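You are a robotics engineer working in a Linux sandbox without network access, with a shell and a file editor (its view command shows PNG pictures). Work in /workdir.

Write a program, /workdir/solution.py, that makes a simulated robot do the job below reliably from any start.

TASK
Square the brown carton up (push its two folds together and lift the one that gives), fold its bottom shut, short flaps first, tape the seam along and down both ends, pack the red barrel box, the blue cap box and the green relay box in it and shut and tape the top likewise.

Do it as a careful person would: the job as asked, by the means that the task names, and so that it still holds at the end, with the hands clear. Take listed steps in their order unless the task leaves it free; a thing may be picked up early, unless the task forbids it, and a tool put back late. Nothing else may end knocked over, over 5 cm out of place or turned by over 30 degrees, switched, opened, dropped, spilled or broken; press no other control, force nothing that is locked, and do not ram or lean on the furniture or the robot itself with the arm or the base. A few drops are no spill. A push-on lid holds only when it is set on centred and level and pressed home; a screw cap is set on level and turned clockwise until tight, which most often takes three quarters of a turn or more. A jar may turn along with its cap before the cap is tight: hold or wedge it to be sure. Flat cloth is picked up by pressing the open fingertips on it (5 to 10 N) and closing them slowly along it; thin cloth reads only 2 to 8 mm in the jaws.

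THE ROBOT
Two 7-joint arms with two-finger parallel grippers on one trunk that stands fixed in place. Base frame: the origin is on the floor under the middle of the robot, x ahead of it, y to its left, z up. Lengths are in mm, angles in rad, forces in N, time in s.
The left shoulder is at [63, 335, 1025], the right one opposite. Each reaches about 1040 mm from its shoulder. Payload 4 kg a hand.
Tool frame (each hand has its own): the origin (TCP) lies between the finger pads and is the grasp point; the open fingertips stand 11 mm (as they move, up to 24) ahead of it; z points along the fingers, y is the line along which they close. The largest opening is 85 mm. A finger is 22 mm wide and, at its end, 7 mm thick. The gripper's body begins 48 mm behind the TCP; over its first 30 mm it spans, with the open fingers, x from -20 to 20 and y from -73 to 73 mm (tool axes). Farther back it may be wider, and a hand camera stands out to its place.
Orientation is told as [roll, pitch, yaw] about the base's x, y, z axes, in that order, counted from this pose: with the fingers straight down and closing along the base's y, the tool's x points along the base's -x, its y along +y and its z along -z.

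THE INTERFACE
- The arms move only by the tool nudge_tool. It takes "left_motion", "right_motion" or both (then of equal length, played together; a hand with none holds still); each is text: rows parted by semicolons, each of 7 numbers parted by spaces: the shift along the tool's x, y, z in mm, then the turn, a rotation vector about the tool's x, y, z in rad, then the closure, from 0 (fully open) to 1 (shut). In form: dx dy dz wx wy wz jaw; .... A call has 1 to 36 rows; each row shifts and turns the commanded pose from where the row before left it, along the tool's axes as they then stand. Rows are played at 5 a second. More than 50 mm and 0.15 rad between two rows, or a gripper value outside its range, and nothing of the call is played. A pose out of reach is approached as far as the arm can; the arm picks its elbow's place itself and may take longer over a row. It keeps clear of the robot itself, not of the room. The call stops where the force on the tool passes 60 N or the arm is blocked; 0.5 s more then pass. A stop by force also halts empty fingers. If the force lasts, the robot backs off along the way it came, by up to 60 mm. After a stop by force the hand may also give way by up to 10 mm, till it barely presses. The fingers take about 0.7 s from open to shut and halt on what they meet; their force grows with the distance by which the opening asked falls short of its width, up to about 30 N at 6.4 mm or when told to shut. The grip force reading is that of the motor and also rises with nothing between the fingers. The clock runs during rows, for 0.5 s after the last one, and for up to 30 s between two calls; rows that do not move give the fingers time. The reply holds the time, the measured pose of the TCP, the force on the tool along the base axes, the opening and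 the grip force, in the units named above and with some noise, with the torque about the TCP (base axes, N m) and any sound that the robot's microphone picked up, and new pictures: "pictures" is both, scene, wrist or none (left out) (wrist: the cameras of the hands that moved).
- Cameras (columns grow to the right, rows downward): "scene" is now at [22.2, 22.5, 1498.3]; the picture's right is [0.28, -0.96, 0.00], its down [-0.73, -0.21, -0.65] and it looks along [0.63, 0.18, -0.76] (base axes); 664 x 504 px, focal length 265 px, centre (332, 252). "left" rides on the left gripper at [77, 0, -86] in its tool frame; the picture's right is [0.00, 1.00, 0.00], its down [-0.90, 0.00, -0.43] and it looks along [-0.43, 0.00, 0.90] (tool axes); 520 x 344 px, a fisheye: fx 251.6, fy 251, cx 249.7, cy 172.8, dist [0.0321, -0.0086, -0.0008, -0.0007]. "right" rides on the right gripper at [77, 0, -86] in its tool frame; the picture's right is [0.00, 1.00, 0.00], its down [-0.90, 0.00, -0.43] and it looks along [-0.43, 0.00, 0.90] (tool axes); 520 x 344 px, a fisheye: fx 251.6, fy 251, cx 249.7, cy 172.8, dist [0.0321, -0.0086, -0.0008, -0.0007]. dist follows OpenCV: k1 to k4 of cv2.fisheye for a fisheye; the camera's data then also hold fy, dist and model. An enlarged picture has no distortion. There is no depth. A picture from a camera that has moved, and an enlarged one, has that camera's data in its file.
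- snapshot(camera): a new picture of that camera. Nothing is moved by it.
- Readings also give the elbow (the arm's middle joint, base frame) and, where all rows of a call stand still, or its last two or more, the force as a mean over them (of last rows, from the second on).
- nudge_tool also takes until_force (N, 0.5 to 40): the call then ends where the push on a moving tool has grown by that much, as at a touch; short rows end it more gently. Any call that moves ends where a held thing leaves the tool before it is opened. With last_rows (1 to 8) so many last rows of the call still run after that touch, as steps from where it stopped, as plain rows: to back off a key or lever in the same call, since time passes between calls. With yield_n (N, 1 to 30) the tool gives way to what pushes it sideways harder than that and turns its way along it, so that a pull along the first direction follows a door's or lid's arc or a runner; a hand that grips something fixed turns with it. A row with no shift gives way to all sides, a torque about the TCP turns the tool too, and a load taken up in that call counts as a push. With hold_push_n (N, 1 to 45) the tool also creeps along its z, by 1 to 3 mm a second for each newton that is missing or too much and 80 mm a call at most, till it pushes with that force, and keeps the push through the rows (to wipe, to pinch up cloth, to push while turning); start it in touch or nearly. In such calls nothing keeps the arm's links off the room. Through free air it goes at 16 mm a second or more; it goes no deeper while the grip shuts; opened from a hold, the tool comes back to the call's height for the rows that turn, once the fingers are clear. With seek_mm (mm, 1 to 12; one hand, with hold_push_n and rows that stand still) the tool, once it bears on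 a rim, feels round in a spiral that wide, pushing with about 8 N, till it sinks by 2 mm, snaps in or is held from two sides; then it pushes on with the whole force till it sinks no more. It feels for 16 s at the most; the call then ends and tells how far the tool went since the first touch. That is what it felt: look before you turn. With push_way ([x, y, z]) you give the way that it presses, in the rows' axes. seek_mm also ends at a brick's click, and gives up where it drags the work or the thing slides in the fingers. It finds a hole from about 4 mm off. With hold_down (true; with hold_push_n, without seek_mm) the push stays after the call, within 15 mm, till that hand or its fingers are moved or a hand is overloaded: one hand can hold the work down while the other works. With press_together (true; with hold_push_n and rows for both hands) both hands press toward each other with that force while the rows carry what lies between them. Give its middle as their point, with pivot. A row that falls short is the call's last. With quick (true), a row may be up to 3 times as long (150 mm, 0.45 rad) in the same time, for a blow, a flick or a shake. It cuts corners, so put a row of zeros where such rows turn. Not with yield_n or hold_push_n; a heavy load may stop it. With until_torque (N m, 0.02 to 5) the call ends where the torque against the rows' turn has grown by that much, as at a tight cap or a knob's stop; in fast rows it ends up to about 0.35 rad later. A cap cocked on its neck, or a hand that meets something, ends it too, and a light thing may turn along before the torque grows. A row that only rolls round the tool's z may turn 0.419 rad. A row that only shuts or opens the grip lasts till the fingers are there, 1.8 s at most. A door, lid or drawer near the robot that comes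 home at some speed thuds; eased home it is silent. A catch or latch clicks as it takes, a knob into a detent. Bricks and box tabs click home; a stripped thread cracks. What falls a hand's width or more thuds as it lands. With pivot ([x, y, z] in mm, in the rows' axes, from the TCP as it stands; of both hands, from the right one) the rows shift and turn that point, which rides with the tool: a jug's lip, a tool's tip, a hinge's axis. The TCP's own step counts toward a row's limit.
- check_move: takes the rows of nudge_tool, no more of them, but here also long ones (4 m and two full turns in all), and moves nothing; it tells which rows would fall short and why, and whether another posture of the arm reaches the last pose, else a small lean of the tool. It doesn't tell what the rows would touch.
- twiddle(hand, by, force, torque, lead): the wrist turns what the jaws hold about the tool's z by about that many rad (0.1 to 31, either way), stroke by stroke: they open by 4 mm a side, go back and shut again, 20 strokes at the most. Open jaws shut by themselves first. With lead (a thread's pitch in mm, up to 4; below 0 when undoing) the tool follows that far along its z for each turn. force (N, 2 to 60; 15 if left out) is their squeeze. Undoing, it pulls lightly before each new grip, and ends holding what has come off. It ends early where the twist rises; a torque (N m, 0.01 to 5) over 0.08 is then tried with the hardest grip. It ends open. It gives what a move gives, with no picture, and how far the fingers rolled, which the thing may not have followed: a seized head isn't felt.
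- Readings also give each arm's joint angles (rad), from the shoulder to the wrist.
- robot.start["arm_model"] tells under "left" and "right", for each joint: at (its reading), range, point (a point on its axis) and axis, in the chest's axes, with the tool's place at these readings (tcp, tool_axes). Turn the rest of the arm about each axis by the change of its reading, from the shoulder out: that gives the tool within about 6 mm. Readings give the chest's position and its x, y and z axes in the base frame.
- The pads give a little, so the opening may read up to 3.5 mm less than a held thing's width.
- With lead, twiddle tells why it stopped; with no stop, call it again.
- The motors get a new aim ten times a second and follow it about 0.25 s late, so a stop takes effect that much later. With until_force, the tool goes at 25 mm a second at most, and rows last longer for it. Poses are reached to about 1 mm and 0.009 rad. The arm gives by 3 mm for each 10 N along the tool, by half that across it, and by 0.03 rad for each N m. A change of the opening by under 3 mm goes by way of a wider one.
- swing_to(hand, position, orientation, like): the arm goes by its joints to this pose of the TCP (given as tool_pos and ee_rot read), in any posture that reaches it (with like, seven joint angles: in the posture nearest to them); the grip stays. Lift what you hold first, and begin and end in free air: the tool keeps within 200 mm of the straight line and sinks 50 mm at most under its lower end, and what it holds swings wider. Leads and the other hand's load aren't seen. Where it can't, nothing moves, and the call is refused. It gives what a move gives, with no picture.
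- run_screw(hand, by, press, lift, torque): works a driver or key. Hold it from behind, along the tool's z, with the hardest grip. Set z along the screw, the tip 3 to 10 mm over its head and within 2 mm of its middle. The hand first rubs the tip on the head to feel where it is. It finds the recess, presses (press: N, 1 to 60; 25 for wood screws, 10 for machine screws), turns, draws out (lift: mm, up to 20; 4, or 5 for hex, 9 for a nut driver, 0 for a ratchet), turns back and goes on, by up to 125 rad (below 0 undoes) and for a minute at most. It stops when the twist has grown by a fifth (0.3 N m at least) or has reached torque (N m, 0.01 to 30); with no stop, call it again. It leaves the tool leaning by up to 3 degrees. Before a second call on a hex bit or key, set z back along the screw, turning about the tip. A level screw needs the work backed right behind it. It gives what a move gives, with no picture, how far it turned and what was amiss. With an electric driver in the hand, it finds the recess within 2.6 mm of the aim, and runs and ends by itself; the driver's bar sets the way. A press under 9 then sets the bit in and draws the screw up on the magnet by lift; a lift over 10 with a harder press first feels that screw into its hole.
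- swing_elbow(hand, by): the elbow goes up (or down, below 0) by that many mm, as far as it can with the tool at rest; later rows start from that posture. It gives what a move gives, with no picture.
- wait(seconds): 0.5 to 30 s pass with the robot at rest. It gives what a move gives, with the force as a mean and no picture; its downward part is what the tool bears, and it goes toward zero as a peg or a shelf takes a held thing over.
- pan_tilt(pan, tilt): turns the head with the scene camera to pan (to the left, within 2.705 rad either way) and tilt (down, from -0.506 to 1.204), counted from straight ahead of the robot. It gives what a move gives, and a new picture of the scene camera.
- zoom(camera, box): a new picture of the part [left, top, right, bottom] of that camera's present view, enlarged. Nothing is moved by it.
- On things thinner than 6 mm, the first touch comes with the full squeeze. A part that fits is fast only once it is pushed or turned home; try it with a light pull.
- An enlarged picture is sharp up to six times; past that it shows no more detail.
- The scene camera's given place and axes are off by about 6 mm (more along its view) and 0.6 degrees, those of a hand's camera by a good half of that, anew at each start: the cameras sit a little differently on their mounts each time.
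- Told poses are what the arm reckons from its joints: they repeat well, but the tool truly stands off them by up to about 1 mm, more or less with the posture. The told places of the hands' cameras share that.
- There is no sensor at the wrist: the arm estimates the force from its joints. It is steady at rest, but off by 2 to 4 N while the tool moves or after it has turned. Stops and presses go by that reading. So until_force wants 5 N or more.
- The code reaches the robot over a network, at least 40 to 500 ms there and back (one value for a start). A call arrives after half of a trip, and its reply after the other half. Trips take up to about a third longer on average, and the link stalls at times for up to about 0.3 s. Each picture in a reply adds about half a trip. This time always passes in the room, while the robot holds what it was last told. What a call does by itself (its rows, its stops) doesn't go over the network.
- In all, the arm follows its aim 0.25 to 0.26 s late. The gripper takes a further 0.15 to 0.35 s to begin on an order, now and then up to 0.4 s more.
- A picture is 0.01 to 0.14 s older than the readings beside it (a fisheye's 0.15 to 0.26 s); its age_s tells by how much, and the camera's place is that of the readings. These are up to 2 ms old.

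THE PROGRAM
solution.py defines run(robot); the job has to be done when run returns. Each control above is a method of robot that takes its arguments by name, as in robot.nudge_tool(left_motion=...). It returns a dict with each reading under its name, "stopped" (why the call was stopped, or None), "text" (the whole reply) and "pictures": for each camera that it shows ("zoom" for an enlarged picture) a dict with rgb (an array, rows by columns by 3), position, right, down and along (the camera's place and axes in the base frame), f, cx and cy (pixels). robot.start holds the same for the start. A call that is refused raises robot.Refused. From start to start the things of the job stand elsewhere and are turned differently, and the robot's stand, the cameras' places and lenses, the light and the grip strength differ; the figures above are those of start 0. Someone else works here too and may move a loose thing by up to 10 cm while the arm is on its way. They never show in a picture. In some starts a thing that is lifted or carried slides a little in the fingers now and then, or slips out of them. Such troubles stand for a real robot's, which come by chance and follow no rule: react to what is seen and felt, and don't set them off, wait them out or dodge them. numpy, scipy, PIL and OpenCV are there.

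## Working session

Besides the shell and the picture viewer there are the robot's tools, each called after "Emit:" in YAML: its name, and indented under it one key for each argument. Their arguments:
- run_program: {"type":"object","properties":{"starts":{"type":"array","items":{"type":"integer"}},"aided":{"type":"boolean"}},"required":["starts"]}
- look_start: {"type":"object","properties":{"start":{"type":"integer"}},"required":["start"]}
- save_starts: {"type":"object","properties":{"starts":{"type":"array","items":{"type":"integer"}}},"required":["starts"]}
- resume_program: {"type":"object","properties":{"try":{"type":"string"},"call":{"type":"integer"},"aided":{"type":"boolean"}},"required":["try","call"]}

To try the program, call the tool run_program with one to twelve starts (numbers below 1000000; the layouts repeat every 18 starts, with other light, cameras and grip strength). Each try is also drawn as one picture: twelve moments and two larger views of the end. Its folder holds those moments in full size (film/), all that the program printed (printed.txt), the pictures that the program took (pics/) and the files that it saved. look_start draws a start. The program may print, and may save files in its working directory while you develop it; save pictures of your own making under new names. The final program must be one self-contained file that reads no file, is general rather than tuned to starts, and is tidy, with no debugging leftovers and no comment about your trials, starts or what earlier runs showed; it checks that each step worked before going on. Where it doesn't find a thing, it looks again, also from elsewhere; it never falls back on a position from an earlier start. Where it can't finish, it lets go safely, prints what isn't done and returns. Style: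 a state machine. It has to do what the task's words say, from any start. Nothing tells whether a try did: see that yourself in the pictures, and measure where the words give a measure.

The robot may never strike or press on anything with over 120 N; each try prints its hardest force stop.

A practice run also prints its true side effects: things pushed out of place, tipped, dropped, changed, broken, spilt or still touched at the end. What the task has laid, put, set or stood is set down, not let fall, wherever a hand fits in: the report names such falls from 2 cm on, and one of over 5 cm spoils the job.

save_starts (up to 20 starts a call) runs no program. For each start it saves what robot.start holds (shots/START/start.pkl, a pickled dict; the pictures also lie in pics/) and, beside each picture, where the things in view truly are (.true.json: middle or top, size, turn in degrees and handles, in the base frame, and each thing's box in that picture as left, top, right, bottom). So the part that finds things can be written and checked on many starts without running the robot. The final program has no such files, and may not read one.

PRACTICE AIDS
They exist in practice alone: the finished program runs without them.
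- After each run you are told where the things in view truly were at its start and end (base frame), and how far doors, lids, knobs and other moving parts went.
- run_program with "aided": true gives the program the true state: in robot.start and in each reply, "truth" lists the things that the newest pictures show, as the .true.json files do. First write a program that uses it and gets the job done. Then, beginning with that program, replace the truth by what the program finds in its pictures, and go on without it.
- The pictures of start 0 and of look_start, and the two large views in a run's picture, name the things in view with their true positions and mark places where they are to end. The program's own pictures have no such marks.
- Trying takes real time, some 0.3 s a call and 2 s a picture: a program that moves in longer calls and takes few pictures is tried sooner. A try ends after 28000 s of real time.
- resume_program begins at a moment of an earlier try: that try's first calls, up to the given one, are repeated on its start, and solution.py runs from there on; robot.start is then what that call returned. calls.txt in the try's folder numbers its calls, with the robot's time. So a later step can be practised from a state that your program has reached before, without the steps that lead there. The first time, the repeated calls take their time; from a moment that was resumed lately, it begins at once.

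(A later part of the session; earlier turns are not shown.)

```bash
cd /workdir && cat src/a_base.py src/b_rig.py
```

```text
"""Square a flat carton, tape its bottom, pack three boxes and tape its top.

The job is a state machine (class Job). Rig moves the arms, and Eyes finds
things by fitting their outlines to the pictures. Lengths are in mm and, but
for joint readings, angles are in degrees.
"""
import collections
import contextlib
import itertools
import re
from typing import NamedTuple

import cv2
import numpy as np
from scipy.optimize import least_squares, minimize
from scipy.spatial.transform import Rotation

HANDS = ('left', 'right')
SIDE = {'left': 1, 'right': -1}
TABLE = 740.0
SHUT = 1.0

# The carton, from the middle of its tube to the mid-planes of its panels.
HALF_LENGTH, HALF_WIDTH = 111.6, 76.6
SHORT_HINGE, LONG_HINGE = 44.0, 48.0
FOLD, SHORT_WALL = 110.0, 150.0
FLAP = 76.0
SKIN = 1.6
FLOOR = 7.2  # the height of the shut bottom, inside
CREASE_TIME = 12  # seconds for which a fold is held so that it takes a set
SET = .6  # the share of a fold that then stays
TAPE_CONTRAST = .08

BOXES = {'red': (128, 45, 30), 'blue': (86, 45, 36), 'green': (76, 46, 33)}


def vec(*values):
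    return np.array(values, float)


def sind(angle):
    return np.sin(np.radians(angle))


def cosd(angle):
    return np.cos(np.radians(angle))


def unit(v):
    return np.asarray(v, float) / np.linalg.norm(v)


def wrap(angle, period=360):
    return (angle + period / 2) % period - period / 2


def distance(thing, other):
    return np.linalg.norm(thing.place - other.place)


def turn(axis, angle):
    return Rotation.from_rotvec(np.radians(angle) * axis).as_matrix()


def blend(first, last, t):
    """The orientation that lies the fraction t of the way between two."""
    between = Rotation.from_matrix(last @ first.T).as_rotvec()
    return Rotation.from_rotvec(between * t).as_matrix() @ first


def axes(z, x):
    """The orientation with this z axis and its x axis nearest to x."""
    z = unit(z)
    x = unit(x - z * (x @ z))
    return np.column_stack([x, np.cross(z, x), z])


AHEAD, LEFT, UP = np.eye(3)
NEUTRAL = axes(-UP, -AHEAD)

# The tape gun, in axes that have x toward its roller and z up as it lies.
GUN_ROLLER = vec(141.5, -50.5, 0)
GUN_ROLL = vec(37, 7.5, 0)
GUN_GRIP = vec(-47, -17, 4)
GUN_NECK, GUN_HEEL = vec(-60, -17, -2), vec(-128, -17, 0)
GUN_PLATE = vec((-38, 27, -29), (70, 23, -29), (153, -56, -29), (-38, -34, -29))
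GUN_HALF_WIDTH = 29.0
GUN_RESTS = ((0, 0), (90, -7), (180, -3.3), (270, -21))  # roll and pitch
ROLLER_RADIUS, ROLL_RADIUS = 12.0, 55.0
GUN_HAND = turn(LEFT, 18) @ axes(-UP, AHEAD)
GUN_UPRIGHT = np.column_stack([-UP, AHEAD, -LEFT])
GUN_WIDTHS = vec(18, 25)
LIFT_OFF = .7  # how far the gun is raised when its roller leaves the table

BOX_GRIP = 30.0
BOX_HAND = turn(LEFT, -10) @ axes(-UP, AHEAD)
BOX_WIDTHS = (25, 51)


class Trouble(Exception):
    """A step did not work."""


class OutOfReach(Trouble):
    """An arm could not follow its path."""


class Pose(NamedTuple):
    """A hand's grasp point, orientation and closure."""
    p: np.ndarray
    R: np.ndarray
    jaw: float

    def moved(self, shift):
        return self._replace(p=self.p + shift)

    def gripping(self, jaw):
        return self._replace(jaw=jaw)


def reach_of_tips(jaw):
    """How far the fingertips stand ahead of the grasp point."""
    return np.interp(jaw, (0, .18, .35, .6, 1), (11, 16.3, 20, 23, 24))


def tips_at(point, R, jaw, edge=0):
    """The pose with the fingertips, or their edge toward tool x, at a point."""
    return Pose(point - R @ vec(11 * edge, 0, reach_of_tips(jaw)), R, jaw)


class Arm:
    """The kinematics of one arm, to foresee the postures of a move."""

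    UPPER, FORE, HAND = 421.0, 314.3, 309.5

    def __init__(self, hand, start):
        model, chest = start['arm_model'][hand], vec(*start['chest position'])
        self.side = SIDE[hand]
        self.at = np.array(model['at'])
        self.limits = np.array(model['range']).T
        self.points = np.array(model['point']) + chest
        self.axes = np.array([unit(a) for a in model['axis']])
        self.tcp = np.array(model['tcp']) + chest
        self.R = Rotation.from_matrix(np.array(model['tool_axes']).T).as_matrix()
        self.shoulder = chest + vec(60, 335 * self.side, 0)

    def forward(self, q):
        """The tool's place and orientation, and the joints' points and axes."""
        steps = Rotation.from_rotvec(self.axes * (q - self.at)[:, None]).as_matrix()
        R, shift, points, directions = np.eye(3), np.zeros(3), [], []
        for point, axis, step in zip(self.points, self.axes, steps):
            points.append(R @ point + shift)
            directions.append(R @ axis)
            shift = shift + R @ (point - step @ point)
            R = R @ step
        return R @ self.tcp + shift, R @ self.R, np.array(points), np.array(directions)

    def follow(self, q, pose):
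        """The joints after the least move to a pose; None if it is out of reach."""
        for _ in range(30):
            p, R, points, directions = self.forward(q)
            error = np.r_[(pose.p - p) / 300, Rotation.from_matrix(pose.R @ R.T).as_rotvec()]
            size = np.linalg.norm(error)
            if size < 1e-3:
                break
            J = np.vstack([np.cross(directions, p - points).T / 300, directions.T])
            step = np.linalg.solve(J @ J.T + 1e-3 * np.eye(6), error * min(1, .3 / size))
            q = np.clip(q + J.T @ step, *self.limits)
        return q if size < .02 else None

    def swivel(self, q):
        """How far the elbow leans outward from its highest place."""
        points = self.forward(q)[2]
        along = unit(points[5] - points[1])
        up, elbow = unit(UP - along * along[2]), points[3] - points[1]
        return np.degrees(np.arctan2(self.side * np.cross(up, along) @ elbow, up @ elbow))

    def stretch(self, pose):
        """The distance from the shoulder to the wrist."""
        return np.linalg.norm(pose.p - self.HAND * pose.R[:, 2] - self.shoulder)

    def posture(self, pose, swivel=0):
        """The joints for a pose with the elbow leaning so far outward."""
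        wrist = pose.p - self.HAND * pose.R[:, 2] - self.shoulder
        along, span = unit(wrist), np.clip(np.linalg.norm(wrist), 244, 733)
        foot = (self.UPPER ** 2 - self.FORE ** 2 + span ** 2) / (2 * span)
        out = turn(along, -self.side * swivel) @ unit(UP - along * along[2])
        elbow = foot * along + np.sqrt(self.UPPER ** 2 - foot ** 2) * out
        R, q = np.eye(3), []
        for link in (elbow, wrist - elbow):
            x, y, z = R.T @ unit(link)
            sign = 1 if q or x > 0 else -1
            q += [np.arctan2(sign * y, sign * x), sign * np.arccos(z)]
            R = R @ Rotation.from_euler('ZY', q[-2:]).as_matrix()
        q += list(Rotation.from_matrix(R.T @ pose.R @ turn(UP, 180)).as_euler('ZYZ'))
        return np.array(q) * (-self.side, 1, self.side, 1, self.side, 1, self.side)


class Rig:
    """Moves the hands along paths given in the base frame."""

    ROWS = 36

    def __init__(self, robot):
        self.robot = robot
        self.reply = dict(robot.start)
        self.arms = {h: Arm(h, robot.start) for h in HANDS}
        self.aim = {h: self.measured(h, np.clip(1 - self.width(h) / 85, 0, 1)) for h in HANDS}
        self.held = {h: None for h in HANDS}  # the width of what a hand carries
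        self.heard = []

    def call(self, control, **arguments):
        try:
            reply = getattr(self.robot, control)(**arguments)
        except self.robot.Refused as refusal:
            raise Trouble(f'{control} was refused: {refusal}') from refusal
        self.reply.update(reply)
        for line in reply['text'].splitlines():
            if line.startswith('heard:'):
                self.heard += line[6:].replace(',', ' ').split()
        return reply

    def measured(self, hand, jaw=None):
        R = Rotation.from_euler('xyz', self.reply[hand + '_ee_rot']).as_matrix() @ NEUTRAL
        return Pose(vec(*self.reply[hand + '_tool_pos']), R, self.aim[hand].jaw if jaw is None else jaw)

    def joints(self, hand):
        return vec(*self.reply[hand + '_joint angles'])

    def width(self, hand):
        return self.reply[hand + '_width']

    def force(self, hand):
        return vec(*self.reply[hand + '_wrist_force'])

    def lag(self, hand):
        """How far the hand stands from where it was sent."""
        return self.measured(hand).p - self.aim[hand].p

    def wait(self, seconds):
        self.call('wait', seconds=seconds)

    def within_reach(self, hand, pose):
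        """The pose, drawn toward the shoulder as far as is needed."""
        arm = self.arms[hand]
        while arm.stretch(pose) > 722:
            pose = pose.moved(2 * unit((arm.shoulder - pose.p) * (1, 1, 0)))
        return pose

    def swing(self, hand, pose, swivel=0):
        """Go by the joints through free air, and end with the elbow high."""
        arm, pose = self.arms[hand], self.within_reach(hand, pose)
        orientation = Rotation.from_matrix(pose.R @ NEUTRAL).as_euler('xyz')
        reply = self.call('swing_to', hand=hand, position=pose.p.tolist(),
                          orientation=orientation.tolist(),
                          like=arm.posture(pose, swivel).tolist())
        if reply['stopped']:
            self.aim = {h: self.measured(h) for h in HANDS}
            raise Trouble(reply['stopped'])
        self.aim[hand] = pose.gripping(self.aim[hand].jaw)
        if pose.jaw != self.aim[hand].jaw:
            self.go(hand, pose)

    def go(self, hand, *poses, **options):
        return self.move({hand: poses}, **options)

    def let_go(self, hand, jaw):
        """Open a hand where it is; the robot then stops pushing on the load."""
        self.held[hand], self.aim[hand] = None, self.measured(hand)
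        self.go(hand, self.aim[hand].gripping(jaw))

    def both(self, path_of, **options):
        """Move the hands together, each along path_of(hand)."""
        return self.move({h: path_of(h) for h in HANDS}, **options)

    def move(self, paths, step=30, touch=None, guard=None):
        """Pass through the poses at step mm a row.

        A push of touch newtons ends the move and gives True; one of guard newtons is a trouble.
        """
        rows = self.subdivide(paths, step)
        options = {'until_force': touch or guard} if touch or guard else {}
        while any(rows.values()):
            count = min(self.foresee(h, r) for h, r in rows.items())
            motions = {h + '_motion': self.text(self.aim[h], r[:count]) for h, r in rows.items()}
            stopped = self.call('nudge_tool', **motions, **options)['stopped']
            if stopped:
                count = self.row_of(stopped)
                self.aim = {h: self.measured(h, rows[h][count - 1].jaw if h in rows else None)
                            for h in HANDS}
                self.check_loads()
                if 'left the tool' not in stopped:
                    if touch is None:
                        raise Trouble(stopped)
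                    return True
                # Fingertips that only pressed on something have come off it.
                rows = self.subdivide({h: r[count - 1:] for h, r in rows.items()}, step + 1)
                continue
            self.aim.update({h: r[count - 1] for h, r in rows.items()})
            self.check_loads()
            rows = {h: r[count:] for h, r in rows.items()}
            for hand in paths:
                if np.linalg.norm(self.lag(hand)) > 12 + np.linalg.norm(self.force(hand)):
                    self.aim[hand] = self.measured(hand)
                    raise OutOfReach(f'the {hand} hand fell short of its pose')
                if rows[hand] and self.arms[hand].swivel(self.joints(hand)) > 11:
                    self.call('swing_elbow', hand=hand, by=150)
        return False

    def check_loads(self):
        for hand, width in self.held.items():
            if width is not None and self.width(hand) < width / 2:
                self.held[hand] = None
                raise Trouble(f'the load slipped out of the {hand} hand')

    def subdivide(self, paths, step):
        """Cut paths of equal length into rows short enough to be played."""
        rows, last = {h: [] for h in paths}, dict(self.aim)
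        for poses in zip(*paths.values()):
            goal = dict(zip(paths, poses))
            count = 1 + int(max(
                max(np.linalg.norm(b.p - last[h].p) / step,
                    Rotation.from_matrix(last[h].R.T @ b.R).magnitude() / .14)
                for h, b in goal.items()))
            for h, b in goal.items():
                a = last[h]
                rows[h] += [Pose(a.p + (b.p - a.p) * t, blend(a.R, b.R, t), b.jaw)
                            for t in np.arange(1, count + 1) / count]
            last = goal
        return rows

    def foresee(self, hand, poses):
        """How many rows a hand can play before its elbow has to be raised."""
        arm, q = self.arms[hand], self.joints(hand)
        if arm.stretch(poses[0]) > 738:
            raise OutOfReach(f'a pose is out of reach of the {hand} arm')
        most = 60 if hand == 'right' and self.held[hand] else max(18, arm.swivel(q) + 6)
        for k, pose in enumerate(poses[:self.ROWS]):
            q = arm.follow(q, pose)
            if q is None or arm.swivel(q) > most:
                return max(k, 1)
        return min(len(poses), self.ROWS)

    @staticmethod
    def text(last, poses):
        rows = []
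        for pose in poses:
            shift = last.R.T @ (pose.p - last.p)
            twist = Rotation.from_matrix(last.R.T @ pose.R).as_rotvec()
            rows.append(' '.join(f'{v:.5f}' for v in (*shift, *twist, pose.jaw)))
            last = pose
        return ';'.join(rows)

    @staticmethod
    def row_of(stopped):
        found = re.search(r'row (\d+)', stopped)
        return int(found.group(1)) if found else 1
```

```bash
cd /workdir && cat src/c_model.py && sed -n 1,330p src/e_job.py
```

```text
def corners(xs, ys, zs):
    return np.array(list(itertools.product(xs, ys, zs)), float)


def beyond(thing, half_sizes, point):
    """The level way from a thing's outline to a point; zero if the point is within it."""
    frame, half = turn(UP, thing.yaw), vec(*half_sizes[:2], np.inf)
    local = (point - thing.place) @ frame
    return frame @ (local - np.clip(local, -half, half))


class Carton(NamedTuple):
    """Where the carton is and what shape it has."""
    stance: str  # lying, inverted (bottom up), on end or upright
    place: np.ndarray  # the middle of the side that it rests on
    yaw: float  # the direction of its long walls
    shear: float = 0  # how far the tube is from square
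    short: float = 0  # how far the upper short flaps are folded
    long: float = 0  # how far the upper long flaps are folded

    colour, name = 'brown', 'carton'

    def heading(self):
        """How far it is turned from facing the robot, ready to be tumbled."""
        return self.yaw - 90 * (self.stance == 'lying')

    def extent(self):
        """Its half sizes ahead, to the left and downward, ready to be tumbled."""
        length, width, tube = HALF_LENGTH + SKIN, HALF_WIDTH + SKIN, LONG_HINGE + FLAP
        return vec(*{'lying': (tube, length, width),
                     'inverted': (length, width, tube),
                     'on end': (LONG_HINGE + SKIN, width, length),
                     'upright': (length, width, LONG_HINGE + SKIN)}[self.stance])

    def frame(self):
        return turn(UP, self.yaw)

    def across(self):
        return vec(sind(self.shear), cosd(self.shear), 0)

    def point(self, x, y, z):
        """A point given along, across and up from the middle of the tube."""
        return self.place + self.frame() @ vec(x, y, z + self.extent()[2])

    def top(self, x, y, z):
        """A point given along, across and up from the middle of the upper seam."""
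        return self.point(x, y, LONG_HINGE + SKIN + z)

    def seam(self):
        """The ends of the upper seam or, on end, of the near one, and the way across it."""
        ends = [self.top(x, 0, 0) for x in (-100, 100)]
        if self.stance == 'on end':
            ends = [self.point(-LONG_HINGE - SKIN, 0, z) for z in (-80, 90)]
        return *ends, self.frame() @ LEFT

    def beyond(self, point):
        return beyond(self, (HALF_LENGTH, HALF_WIDTH), point)

    def toward(self, other, t):
        return Carton(self.stance, *(a + (b - a) * t for a, b in zip(self[1:], other[1:])))

    def solids(self, eye):
        if self.stance == 'lying':
            wall = corners((1 - FOLD, FOLD - 1), (1 - LONG_HINGE - FLAP, LONG_HINGE + FLAP - 1), (1, 6))
            parts = [np.vstack([wall, wall + SHORT_WALL * vec(-sind(self.shear), 0, cosd(self.shear))])]
        elif self.stance == 'on end':
            ahead, left, down = self.extent()
            parts = [corners((-ahead, LONG_HINGE + FLAP - 2), (-left, left), (0, 2 * down))]
        else:
            along, across = (HALF_LENGTH + SKIN) * AHEAD, (HALF_WIDTH + SKIN) * self.across()
            middle = self.extent()[2]
            parts = [corners((-1, 1), (-1, 1), (0, middle + LONG_HINGE)) @ (along, across, UP)]
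            for out, edge, hinge, angle in ((along, across, SHORT_HINGE, self.short),
                                            (across, along, LONG_HINGE, self.long)):
                for wall in (out, -out):
                    flap = UP * cosd(angle) - unit(wall) * sind(angle)
                    parts.append(corners((-.98, .98), (0, FLAP), (1,))
                                 @ (edge, flap, wall + UP * (middle + hinge)))
        return [self.place + part @ self.frame().T for part in parts]


class Box(NamedTuple):
    """One of the boxes to be packed."""
    colour: str
    place: np.ndarray  # the middle of the side that it rests on
    yaw: float
    roll: float = 0  # about its length, from lying label up

    @property
    def name(self):
        return f'{self.colour} box'

    def on_each_side(self):
        return [self._replace(roll=(self.roll + roll) % 360) for roll in range(0, 360, 90)]

    def grasp(self):
        return Pose(self.place + BOX_GRIP * UP, turn(UP, 38 + wrap(self.yaw - 38, 180)) @ BOX_HAND, .2)

    def size(self):
        """Its length, width and height as it lies."""
        return np.abs(turn(AHEAD, self.roll) @ BOXES[self.colour])

    def beyond(self, point):
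        return beyond(self, self.size() / 2, point)

    def solids(self, eye):
        """Its coloured faces that are in view: the sides and a band of the label."""
        R = turn(UP, self.yaw) @ turn(AHEAD, self.roll)
        centre, both = self.place + UP * self.size()[2] / 2, (-.5, .5)
        faces = [(UP, corners(both, (.08, .5), (.5,))), (-UP, corners(both, both, (-.5,)))]
        for side in both:
            faces += [(side * AHEAD, corners((side,), both, both)), (side * LEFT, corners(both, (side,), both))]
        faces = [(R @ normal, centre + face * BOXES[self.colour] @ R.T) for normal, face in faces]
        return [face for normal, face in faces if normal @ (eye - face[0]) > 0]


class Gun(NamedTuple):
    """The tape gun, with its lowest point on the table."""
    place: np.ndarray
    yaw: float
    roll: float = 0  # about its length, from lying hub up
    pitch: float = 0  # how far its handle is raised

    colour, name = 'orange and red', 'tape gun'
    # The roll, the strip of tape and the handle.
    PARTS = (GUN_ROLL + [(ROLL_RADIUS * cosd(a), ROLL_RADIUS * sind(a), z)
                         for a in range(0, 360, 15) for z in (-27, 20)],
             np.array([(x, y, z) for x, y in ((65, 29), (145, -40), (141, -63)) for z in (-27, 20)]),
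             corners((-152, -30), (-26, -8), (-17, 13)))
    HULL = np.vstack([*PARTS, GUN_PLATE])

    def on_each_side(self):
        """The ways in which it can rest by itself, the nearest first."""
        rests = sorted(GUN_RESTS, key=lambda rest: abs(wrap(rest[0] - self.roll)))
        return [Gun(self.place, self.yaw, *rest) for rest in rests]

    def frame(self):
        return Rotation.from_euler('ZYX', (self.yaw, self.pitch, self.roll), degrees=True).as_matrix()

    def point(self, offset):
        frame = self.frame()
        return self.place - UP * np.min(self.HULL @ frame[2]) + offset @ frame.T

    def solids(self, eye):
        return [self.point(part) for part in self.PARTS]


def squeeze_pose(hand, centre, frame, half, roll, slant=48):
    """Both fingertips on the wall that lies half from the centre, on the hand's side."""
    inward, back = -SIDE[hand] * LEFT, turn(LEFT, roll) @ UP
    R = frame @ axes(inward * cosd(slant) - back * sind(slant), -back)
    return tips_at(centre - frame @ inward * half, R, .18, edge=-1)


def on_flap(carton, kind, hand, angle, gap=0):
    """Shut fingertips on the outside of the upper flap on the hand's side."""
    if kind == 'short':
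        hinge, lean, radius = vec(HALF_LENGTH, 0, SHORT_HINGE), .06, 48
    else:
        hinge = vec(0, HALF_WIDTH, LONG_HINGE)
        lean, radius = np.interp(angle, (0, 60), (.2, .58)), np.interp(angle, (45, 90), (57, 45))
    inward = -unit(hinge * (1, 1, 0))
    R = axes(inward * lean - UP, -inward)
    along, normal = UP * cosd(angle) + inward * sind(angle), UP * sind(angle) - inward * cosd(angle)
    tip = hinge + radius * along + (SKIN + 11 * abs(normal @ R[:, 0]) + gap) * normal
    mirror = turn(UP, 0 if hand == 'left' else 180)
    return tips_at(carton.point(*mirror @ tip), carton.frame() @ mirror @ R, SHUT)


def gun_pose(roller, frame):
    """The hand that holds the gun so turned, with its roller at this place."""
    return Pose(roller + frame @ (GUN_GRIP - GUN_ROLLER), frame @ GUN_HAND, SHUT)


def gun_raising(gun, end):
    """The hand's way from the lying gun to the fraction end of upright.

    Held level, the gun would turn in the fingers, so its roller rests on the table at first.
    """
    first, last = gun.point(GUN_ROLLER), vec(min(gun.place[0], 540), -265, 0)
    path = []
    for t in np.arange(0, end + .01, .05):
        frame = blend(gun.frame(), turn(UP, -15) @ GUN_UPRIGHT, t)
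        roller, level = first + (last - first) * t, min(frame[2, 2], 1)
        roller[2] = TABLE - 1 + 27 * level + ROLLER_RADIUS * np.sqrt(1 - level ** 2)
        path.append(gun_pose(roller + UP * (150 * max(0, t - LIFT_OFF) + 3 * (t == 0)), frame))
    return path


class Job:
    """The state machine: each state does one step, checks it and returns the next state."""

    MOST_VISITS = 10  # to a state, between two finished steps
    MOST_SETBACKS = 5  # in a row

    def __init__(self, robot):
        self.rig = Rig(robot)
        self.eyes = Eyes(self.rig)
        self.to_do = ['square the carton', 'fold the bottom shut', 'tape the bottom',
                      *(f'pack the {colour} box' for colour in BOXES), 'fold the top shut', 'tape the top']
        self.visits = collections.Counter()
        self.interrupted = None  # the state that met the last trouble
        self.carton = self.before_tumble = self.gun = self.gun_home = None
        self.turning_spot = self.taping_spot = self.packing_spot = None
        self.loose, self.packed = [], []
        self.hub = None  # how the gun looked in the hand when it was taken

    def run(self, state):
        setbacks = 0
        while state and setbacks < self.MOST_SETBACKS and self.visits[state] < self.MOST_VISITS:
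            working = state != self.recover
            self.visits[state] += working
            try:
                state = state()
                setbacks *= not working
            except Trouble as trouble:
                print(f'{state.__name__}: {trouble}')
                if working:
                    self.interrupted = state
                state, setbacks = self.recover, setbacks + 1
        if state:
            self.give_up()

    def done(self, step):
        if step in self.to_do:
            self.to_do.remove(step)
            self.visits.clear()

    def upper_side(self):
        return 'top' if self.packed else 'bottom'

    def recover(self):
        """Free the hands after a trouble, and choose the state to go on from."""
        self.back_off()
        if self.rig.held['right']:
            return self.lay_gun_down
        if self.rig.held['left']:
            return self.pack_box
        return {self.square: self.check_stance, self.turn_over: self.check_stance,
                self.tape: self.inspect_tape, self.lay_gun_down: self.inspect_tape,
                self.tip_gun: self.fetch_gun, self.flip_gun: self.fetch_gun,
                self.drag_box: self.take_box, self.pack_box: self.take_box,
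                self.look_inside: self.take_box}.get(self.interrupted, self.interrupted)

    def give_up(self):
        """Put down what the hands hold, take them clear, and tell what is not done."""
        steps = [self.back_off, self.rig.held['right'] and self.lay_gun_down,
                 self.rig.held['left'] and self.put_box_back, self.park]
        for step in filter(None, steps):
            try:
                step()
            except Trouble as trouble:
                print(f'{step.__name__}: {trouble}')
        print('Not done:', ', '.join(self.to_do or ['put the tape gun back']))

    # Moves that several states share.

    def back_off(self):
        """Open the empty hands a little, and draw them away from what they may bear on."""
        rig = self.rig
        low = {h: rig.measured(h, min(rig.aim[h].jaw, .5)) for h in HANDS
               if not rig.held[h] and rig.aim[h].p[2] < TABLE + 260}
        paths = {h: [pose, rig.within_reach(h, pose.moved(-30 * pose.R[:, 2]))] for h, pose in low.items()}
        with contextlib.suppress(OutOfReach):
            rig.move(paths, step=6)

    def park(self):
        """Take the hands up and out of the camera's view."""
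        rig = self.rig
        for hand in HANDS:
            aim = rig.aim[hand]
            home = Pose(vec(430, 350 * SIDE[hand], TABLE + 350), axes(-UP, AHEAD), SHUT if rig.held[hand] else .5)
            if aim.p[2] < TABLE + 220:
                with contextlib.suppress(OutOfReach):
                    rig.go(hand, rig.within_reach(hand, aim.moved(UP * (TABLE + 240 - aim.p[2]))))
            if np.linalg.norm(aim.p - home.p) > 10:
                rig.swing(hand, home)

    def look(self, *free):
        """Find the carton anew, with the hands out of the way."""
        self.park()
        self.carton = self.eyes.find(self.carton, free=free)
        return self.carton

    def hover(self, pose_of):
        """Bring both hands over the carton, and see that it is still there."""
        for hand in HANDS:
            self.rig.swing(hand, pose_of(hand).moved(60 * UP))
        self.rig.both(lambda h: [self.rig.within_reach(h, pose_of(h))])
        self.eyes.confirm(self.carton)

    def steer(self, pose, *goals):
        """Pinch a flap with each hand, and lead the carton over the table through the goals."""
        rig, first = self.rig, self.carton
        self.hover(lambda h: pose(h, first, 45, .25))
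        rig.both(lambda h: [pose(h, first, 0, .25)], guard=15)
        rig.both(lambda h: [pose(h, first, 0, SHUT)])
        if not all(1.5 < rig.width(hand) < 9 for hand in HANDS):
            raise Trouble('a hand has missed its flap')
        for last in goals:
            rig.both(lambda h: [pose(h, first.toward(last, t), 2, SHUT) for t in np.linspace(0, 1, 13)], step=15)
            first = self.carton = last
            if last is not goals[-1]:
                rig.wait(CREASE_TIME)
        rig.both(lambda h: [pose(h, first, 0, SHUT), pose(h, first, 0, .5)])
        rig.both(lambda h: [rig.within_reach(h, pose(h, first, height, .5)) for height in (45, 90)])

    def carry(self, last, angle=0):
        """Come to the carton from both sides, and set it down elsewhere, tumbled by an angle."""
        first = self.carton
        roll = (510 - first.place[0]) / (9 if angle else 5.5) - angle / 2
        frame, (_, half, height) = turn(UP, first.heading()), first.extent()
        self.hover(lambda h: squeeze_pose(h, first.place + 170 * UP, frame, half + 50, roll + angle / 2, 60))
        self.rig.both(lambda h: [squeeze_pose(h, first.place + height * UP, frame, half + gap, roll)
                                 for gap in (35, 15)])
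        self.tumble(last, roll, angle)

    def tumble(self, last, roll, angle):
        """Squeeze the carton between the hands, roll them on by an angle, and set it down."""
        rig, first = self.rig, self.carton
        half = first.extent()[1]

        def pose(hand, t, lift, gap):
            frame = turn(UP, first.heading() * (1 - t) + wrap(last.yaw, 90) * t)
            height = first.extent() @ np.abs(turn(LEFT, angle * t) @ UP)
            centre = first.place + (last.place - first.place) * t + UP * (height + lift)
            return squeeze_pose(hand, centre, frame, half + gap, roll + angle * t)

        rig.both(lambda h: [pose(h, 0, 0, -6)], step=5)
        if rig.lag('left')[1] - rig.lag('right')[1] < 5:
            raise Trouble('the carton is not between the hands')
        self.before_tumble, self.carton = first, last
        rig.both(lambda h: [pose(h, t, 12 if angle else 3, -6) for t in np.linspace(0, 1, 16)], step=15)
        rig.both(lambda h: [pose(h, 1, -2, -6)], step=3)
        rig.both(lambda h: [pose(h, 1, 0, 25)], step=5)
        over, frame = last.place + 230 * UP, turn(UP, wrap(last.yaw, 90))
        rig.both(lambda h: [squeeze_pose(h, over, frame, half + 50, roll + angle / 2, 60)])

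    def pick(self, hand, thing, grasp, widths):
        """Close a hand on a thing that lies on the table, and check that it is between the fingers."""
        rig = self.rig
        rig.swing(hand, grasp.moved(200 * UP), swivel=30 * (hand == 'right'))
        rig.go(hand, rig.within_reach(hand, grasp.moved(55 * UP)), guard=15)
        self.eyes.confirm(thing)
        rig.go(hand, grasp, guard=15)
        rig.go(hand, grasp.gripping(SHUT))
        if not widths[0] < rig.width(hand) < widths[1]:
            rig.go(hand, grasp)
            raise Trouble(f'the {thing.name} is not well between the fingers')
        rig.held[hand] = rig.width(hand)

    def put(self, hand, *path, jaw):
        """Slide what a hand holds along a path close over the table, and let it go."""
        self.rig.go(hand, *(pose.gripping(SHUT) for pose in path), step=12)
        self.rig.let_go(hand, jaw)

    # Squaring the carton.

    def survey(self):
        """Find the things, calibrate the camera and choose where to work."""
        rig, eyes = self.rig, self.eyes
        self.park()
        flat = self.carton = eyes.search(Carton('lying', TABLE * UP, 90, shear=88))
        sightings = []
        for across, height in ((-50, 60), (55, 60), (-45, 260)):
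            for hand in HANDS:
                behind = flat.place + flat.frame() @ vec(120 * SIDE[hand] - 75, across, 0)
                ray = eyes.scene['position'] - behind
                rig.swing(hand, tips_at(behind + ray * height / ray[2], axes(-UP, -ray), SHUT))
            sightings += filter(None, map(eyes.sight_tips, HANDS))
        eyes.calibrate(sightings)
        self.before_tumble = self.look()
        self.gun = self.gun_home = eyes.search(Gun(TABLE * UP, 0))
        eyes.note_drawings()
        self.loose = [eyes.search(Box(colour, TABLE * UP, 0)) for colour in BOXES]
        front, right = eyes.table_edge() + 125, self.gun.place[1]
        self.turning_spot = vec(max(front, 508), right + 378, TABLE)
        self.taping_spot = vec(front, max(right + 285, -85), TABLE)
        self.packing_spot = vec(max(front, 450), max(right + 285, -115), TABLE)
        return self.lay_out

    def lay_out(self):
        """Press the lying carton flat, and slide it to where both hands have room at its folds."""
        rig, flat = self.rig, self.look('shear')
        goal = Carton('lying', self.turning_spot, 90, shear=88)
        if distance(flat, goal) < 10 and abs(flat.yaw - goal.yaw) < 3:
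            return self.square

        def pose(hand, t, shear=90):
            carton, (hinge, radius) = flat.toward(goal, t), (FOLD, 35) if hand == 'left' else (-75, SHORT_WALL)
            tip = vec(hinge - radius * sind(shear), 0, radius * cosd(shear) + 4 - SIDE[hand])
            return tips_at(carton.place + carton.frame() @ tip, carton.frame() @ axes(-UP, SIDE[hand] * AHEAD), .35)

        self.hover(lambda h: pose(h, 0, flat.shear).moved(46 * UP))
        rig.both(lambda h: [pose(h, 0, shear) for shear in np.linspace(flat.shear, 90, 3)], step=6)
        rig.both(lambda h: [pose(h, t) for t in np.linspace(0, 1, 6)], step=12)
        self.carton = goal
        return self.lay_out

    def square(self):
        """Push the folds together, lift the one that gives, and stand the tube bottom up."""
        rig, flat = self.rig, self.look('shear')
        place, frame = flat.place, turn(UP, flat.heading())
        opened, roll = 90 - flat.shear if flat.shear < 80 else 2, (510 - place[0]) / 9 - 45
        if np.linalg.norm(place - self.turning_spot) > 25:
            return self.lay_out

        def at_fold(hand, angle, push=0):
            if hand == 'right':
                tip = vec(-12, push - FOLD - SHORT_WALL * cosd(angle) - 2 * SKIN * sind(angle),
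                          SHORT_WALL * sind(angle) - 4.2 - np.clip(angle - 40, 0, 22))
                return tips_at(place + frame @ tip, frame @ turn(AHEAD, -4) @ axes(-UP, -LEFT), .35, edge=-1)
            lean = np.interp(angle, (60, 75, 88), (5, 15, 28))
            tip = vec(0, FOLD + 2 * SKIN * sind(angle) - push, 1 + 22 * sind(lean))
            return tips_at(place + frame @ tip, frame @ turn(AHEAD, -lean) @ axes(-UP, LEFT), .35, edge=-1)

        def at_wall(hand, height, gap, *slope):
            return squeeze_pose(hand, place + (HALF_WIDTH + height) * UP, frame, HALF_LENGTH + SKIN + gap, *slope)

        def at_left_wall(angle, gap=1):
            return at_wall('left', -48, 0, roll).moved(frame @ turn(AHEAD, 90 - angle) @ vec(0, gap, 48))

        self.hover(lambda h: at_fold(h, opened, -10).moved(50 * UP))
        rig.both(lambda h: [at_fold(h, opened, -10)], guard=15)
        if opened == 2:
            rig.both(lambda h: [at_fold(h, 2, 28).moved(-1.5 * UP)], step=5)
        arc = ((5, 28), (9, 28), (14, 20), (20, 10), (30, 5), (45, 2), (60, 0), (75, 0), (88, 0))
        rig.both(lambda h: [at_fold(h, *point) for point in arc if point[0] > opened], step=8)
        if not self.eyes.measure([flat._replace(shear=2)]):
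            rig.both(lambda h: [at_fold(h, angle, -5) for angle, _ in arc[::-1]], step=8)
            raise Trouble('the carton has not opened')
        self.carton = flat._replace(shear=40)
        rig.wait(CREASE_TIME)
        # Half open, the tube stands by itself while the left hand moves up its wall.
        rig.both(lambda h: [at_fold(h, angle) for angle in (75, 60, 46)], step=8)
        rig.go('left', at_fold('left', 46, -8).moved(15 * UP), at_fold('left', 46, -8).moved(170 * UP))
        rig.swing('left', at_left_wall(46, 30).moved(130 * UP))
        rig.go('left', at_left_wall(46, 30), at_left_wall(46), step=12)
        angles = (53, 60, 68, 75, 82, 88)
        rig.move({'left': [at_left_wall(a) for a in angles], 'right': [at_fold('right', a) for a in angles]}, step=8)
        down_the_wall = (35, 1, roll + 57, 70), (10, 1, roll + 45), (0, 0, roll)
        rig.go('right', *(at_wall('right', *spot) for spot in down_the_wall), step=10)
        self.tumble(Carton('inverted', self.turning_spot, 90, shear=25), roll, 90)
        return self.check_stance

    def check_stance(self):
        """See on which side the carton has come to rest, and go on from there."""
        self.park()
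        guesses = [self.carton, self.before_tumble]
        if any(guess.stance == 'on end' for guess in guesses):
            guesses = [self.eyes.by_tape(*guesses)]
        self.carton = self.before_tumble = self.eyes.find(*guesses, free=('shear',))
        return {'lying': self.square, 'on end': self.turn_over, 'upright': self.turn_to_pack,
                'inverted': self.turn_over if self.carton.long > 45 else self.true_up}[self.carton.stance]

    def true_up(self):
        """Pinch both short flaps and shear the tube past square, so that it stays square."""
        seen, goal = self.look('shear'), Carton('inverted', self.turning_spot, 90)
        if abs(seen.shear) < 3 + self.visits[self.true_up] and abs(seen.yaw - goal.yaw) < 10:
            self.done('square the carton')
            return self.fold_short

        def pose(hand, carton, height, jaw):
            across, lean = -carton.frame() @ carton.across(), 25 if hand == 'left' else 0
            point = carton.point(SIDE[hand] * HALF_LENGTH, 0, SHORT_HINGE + 62 + height)
            return Pose(point, axes(across * sind(lean) - UP * cosd(lean), across), jaw)

        past = goal._replace(yaw=70, shear=-46) if seen.shear > 0 else goal._replace(shear=-2 * seen.shear)
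        self.steer(pose, past, goal)
        return self.true_up

    # Folding the flaps.

    def fold_short(self):
        """Fold the short flaps well past shut, so that they spring back to about level."""
```

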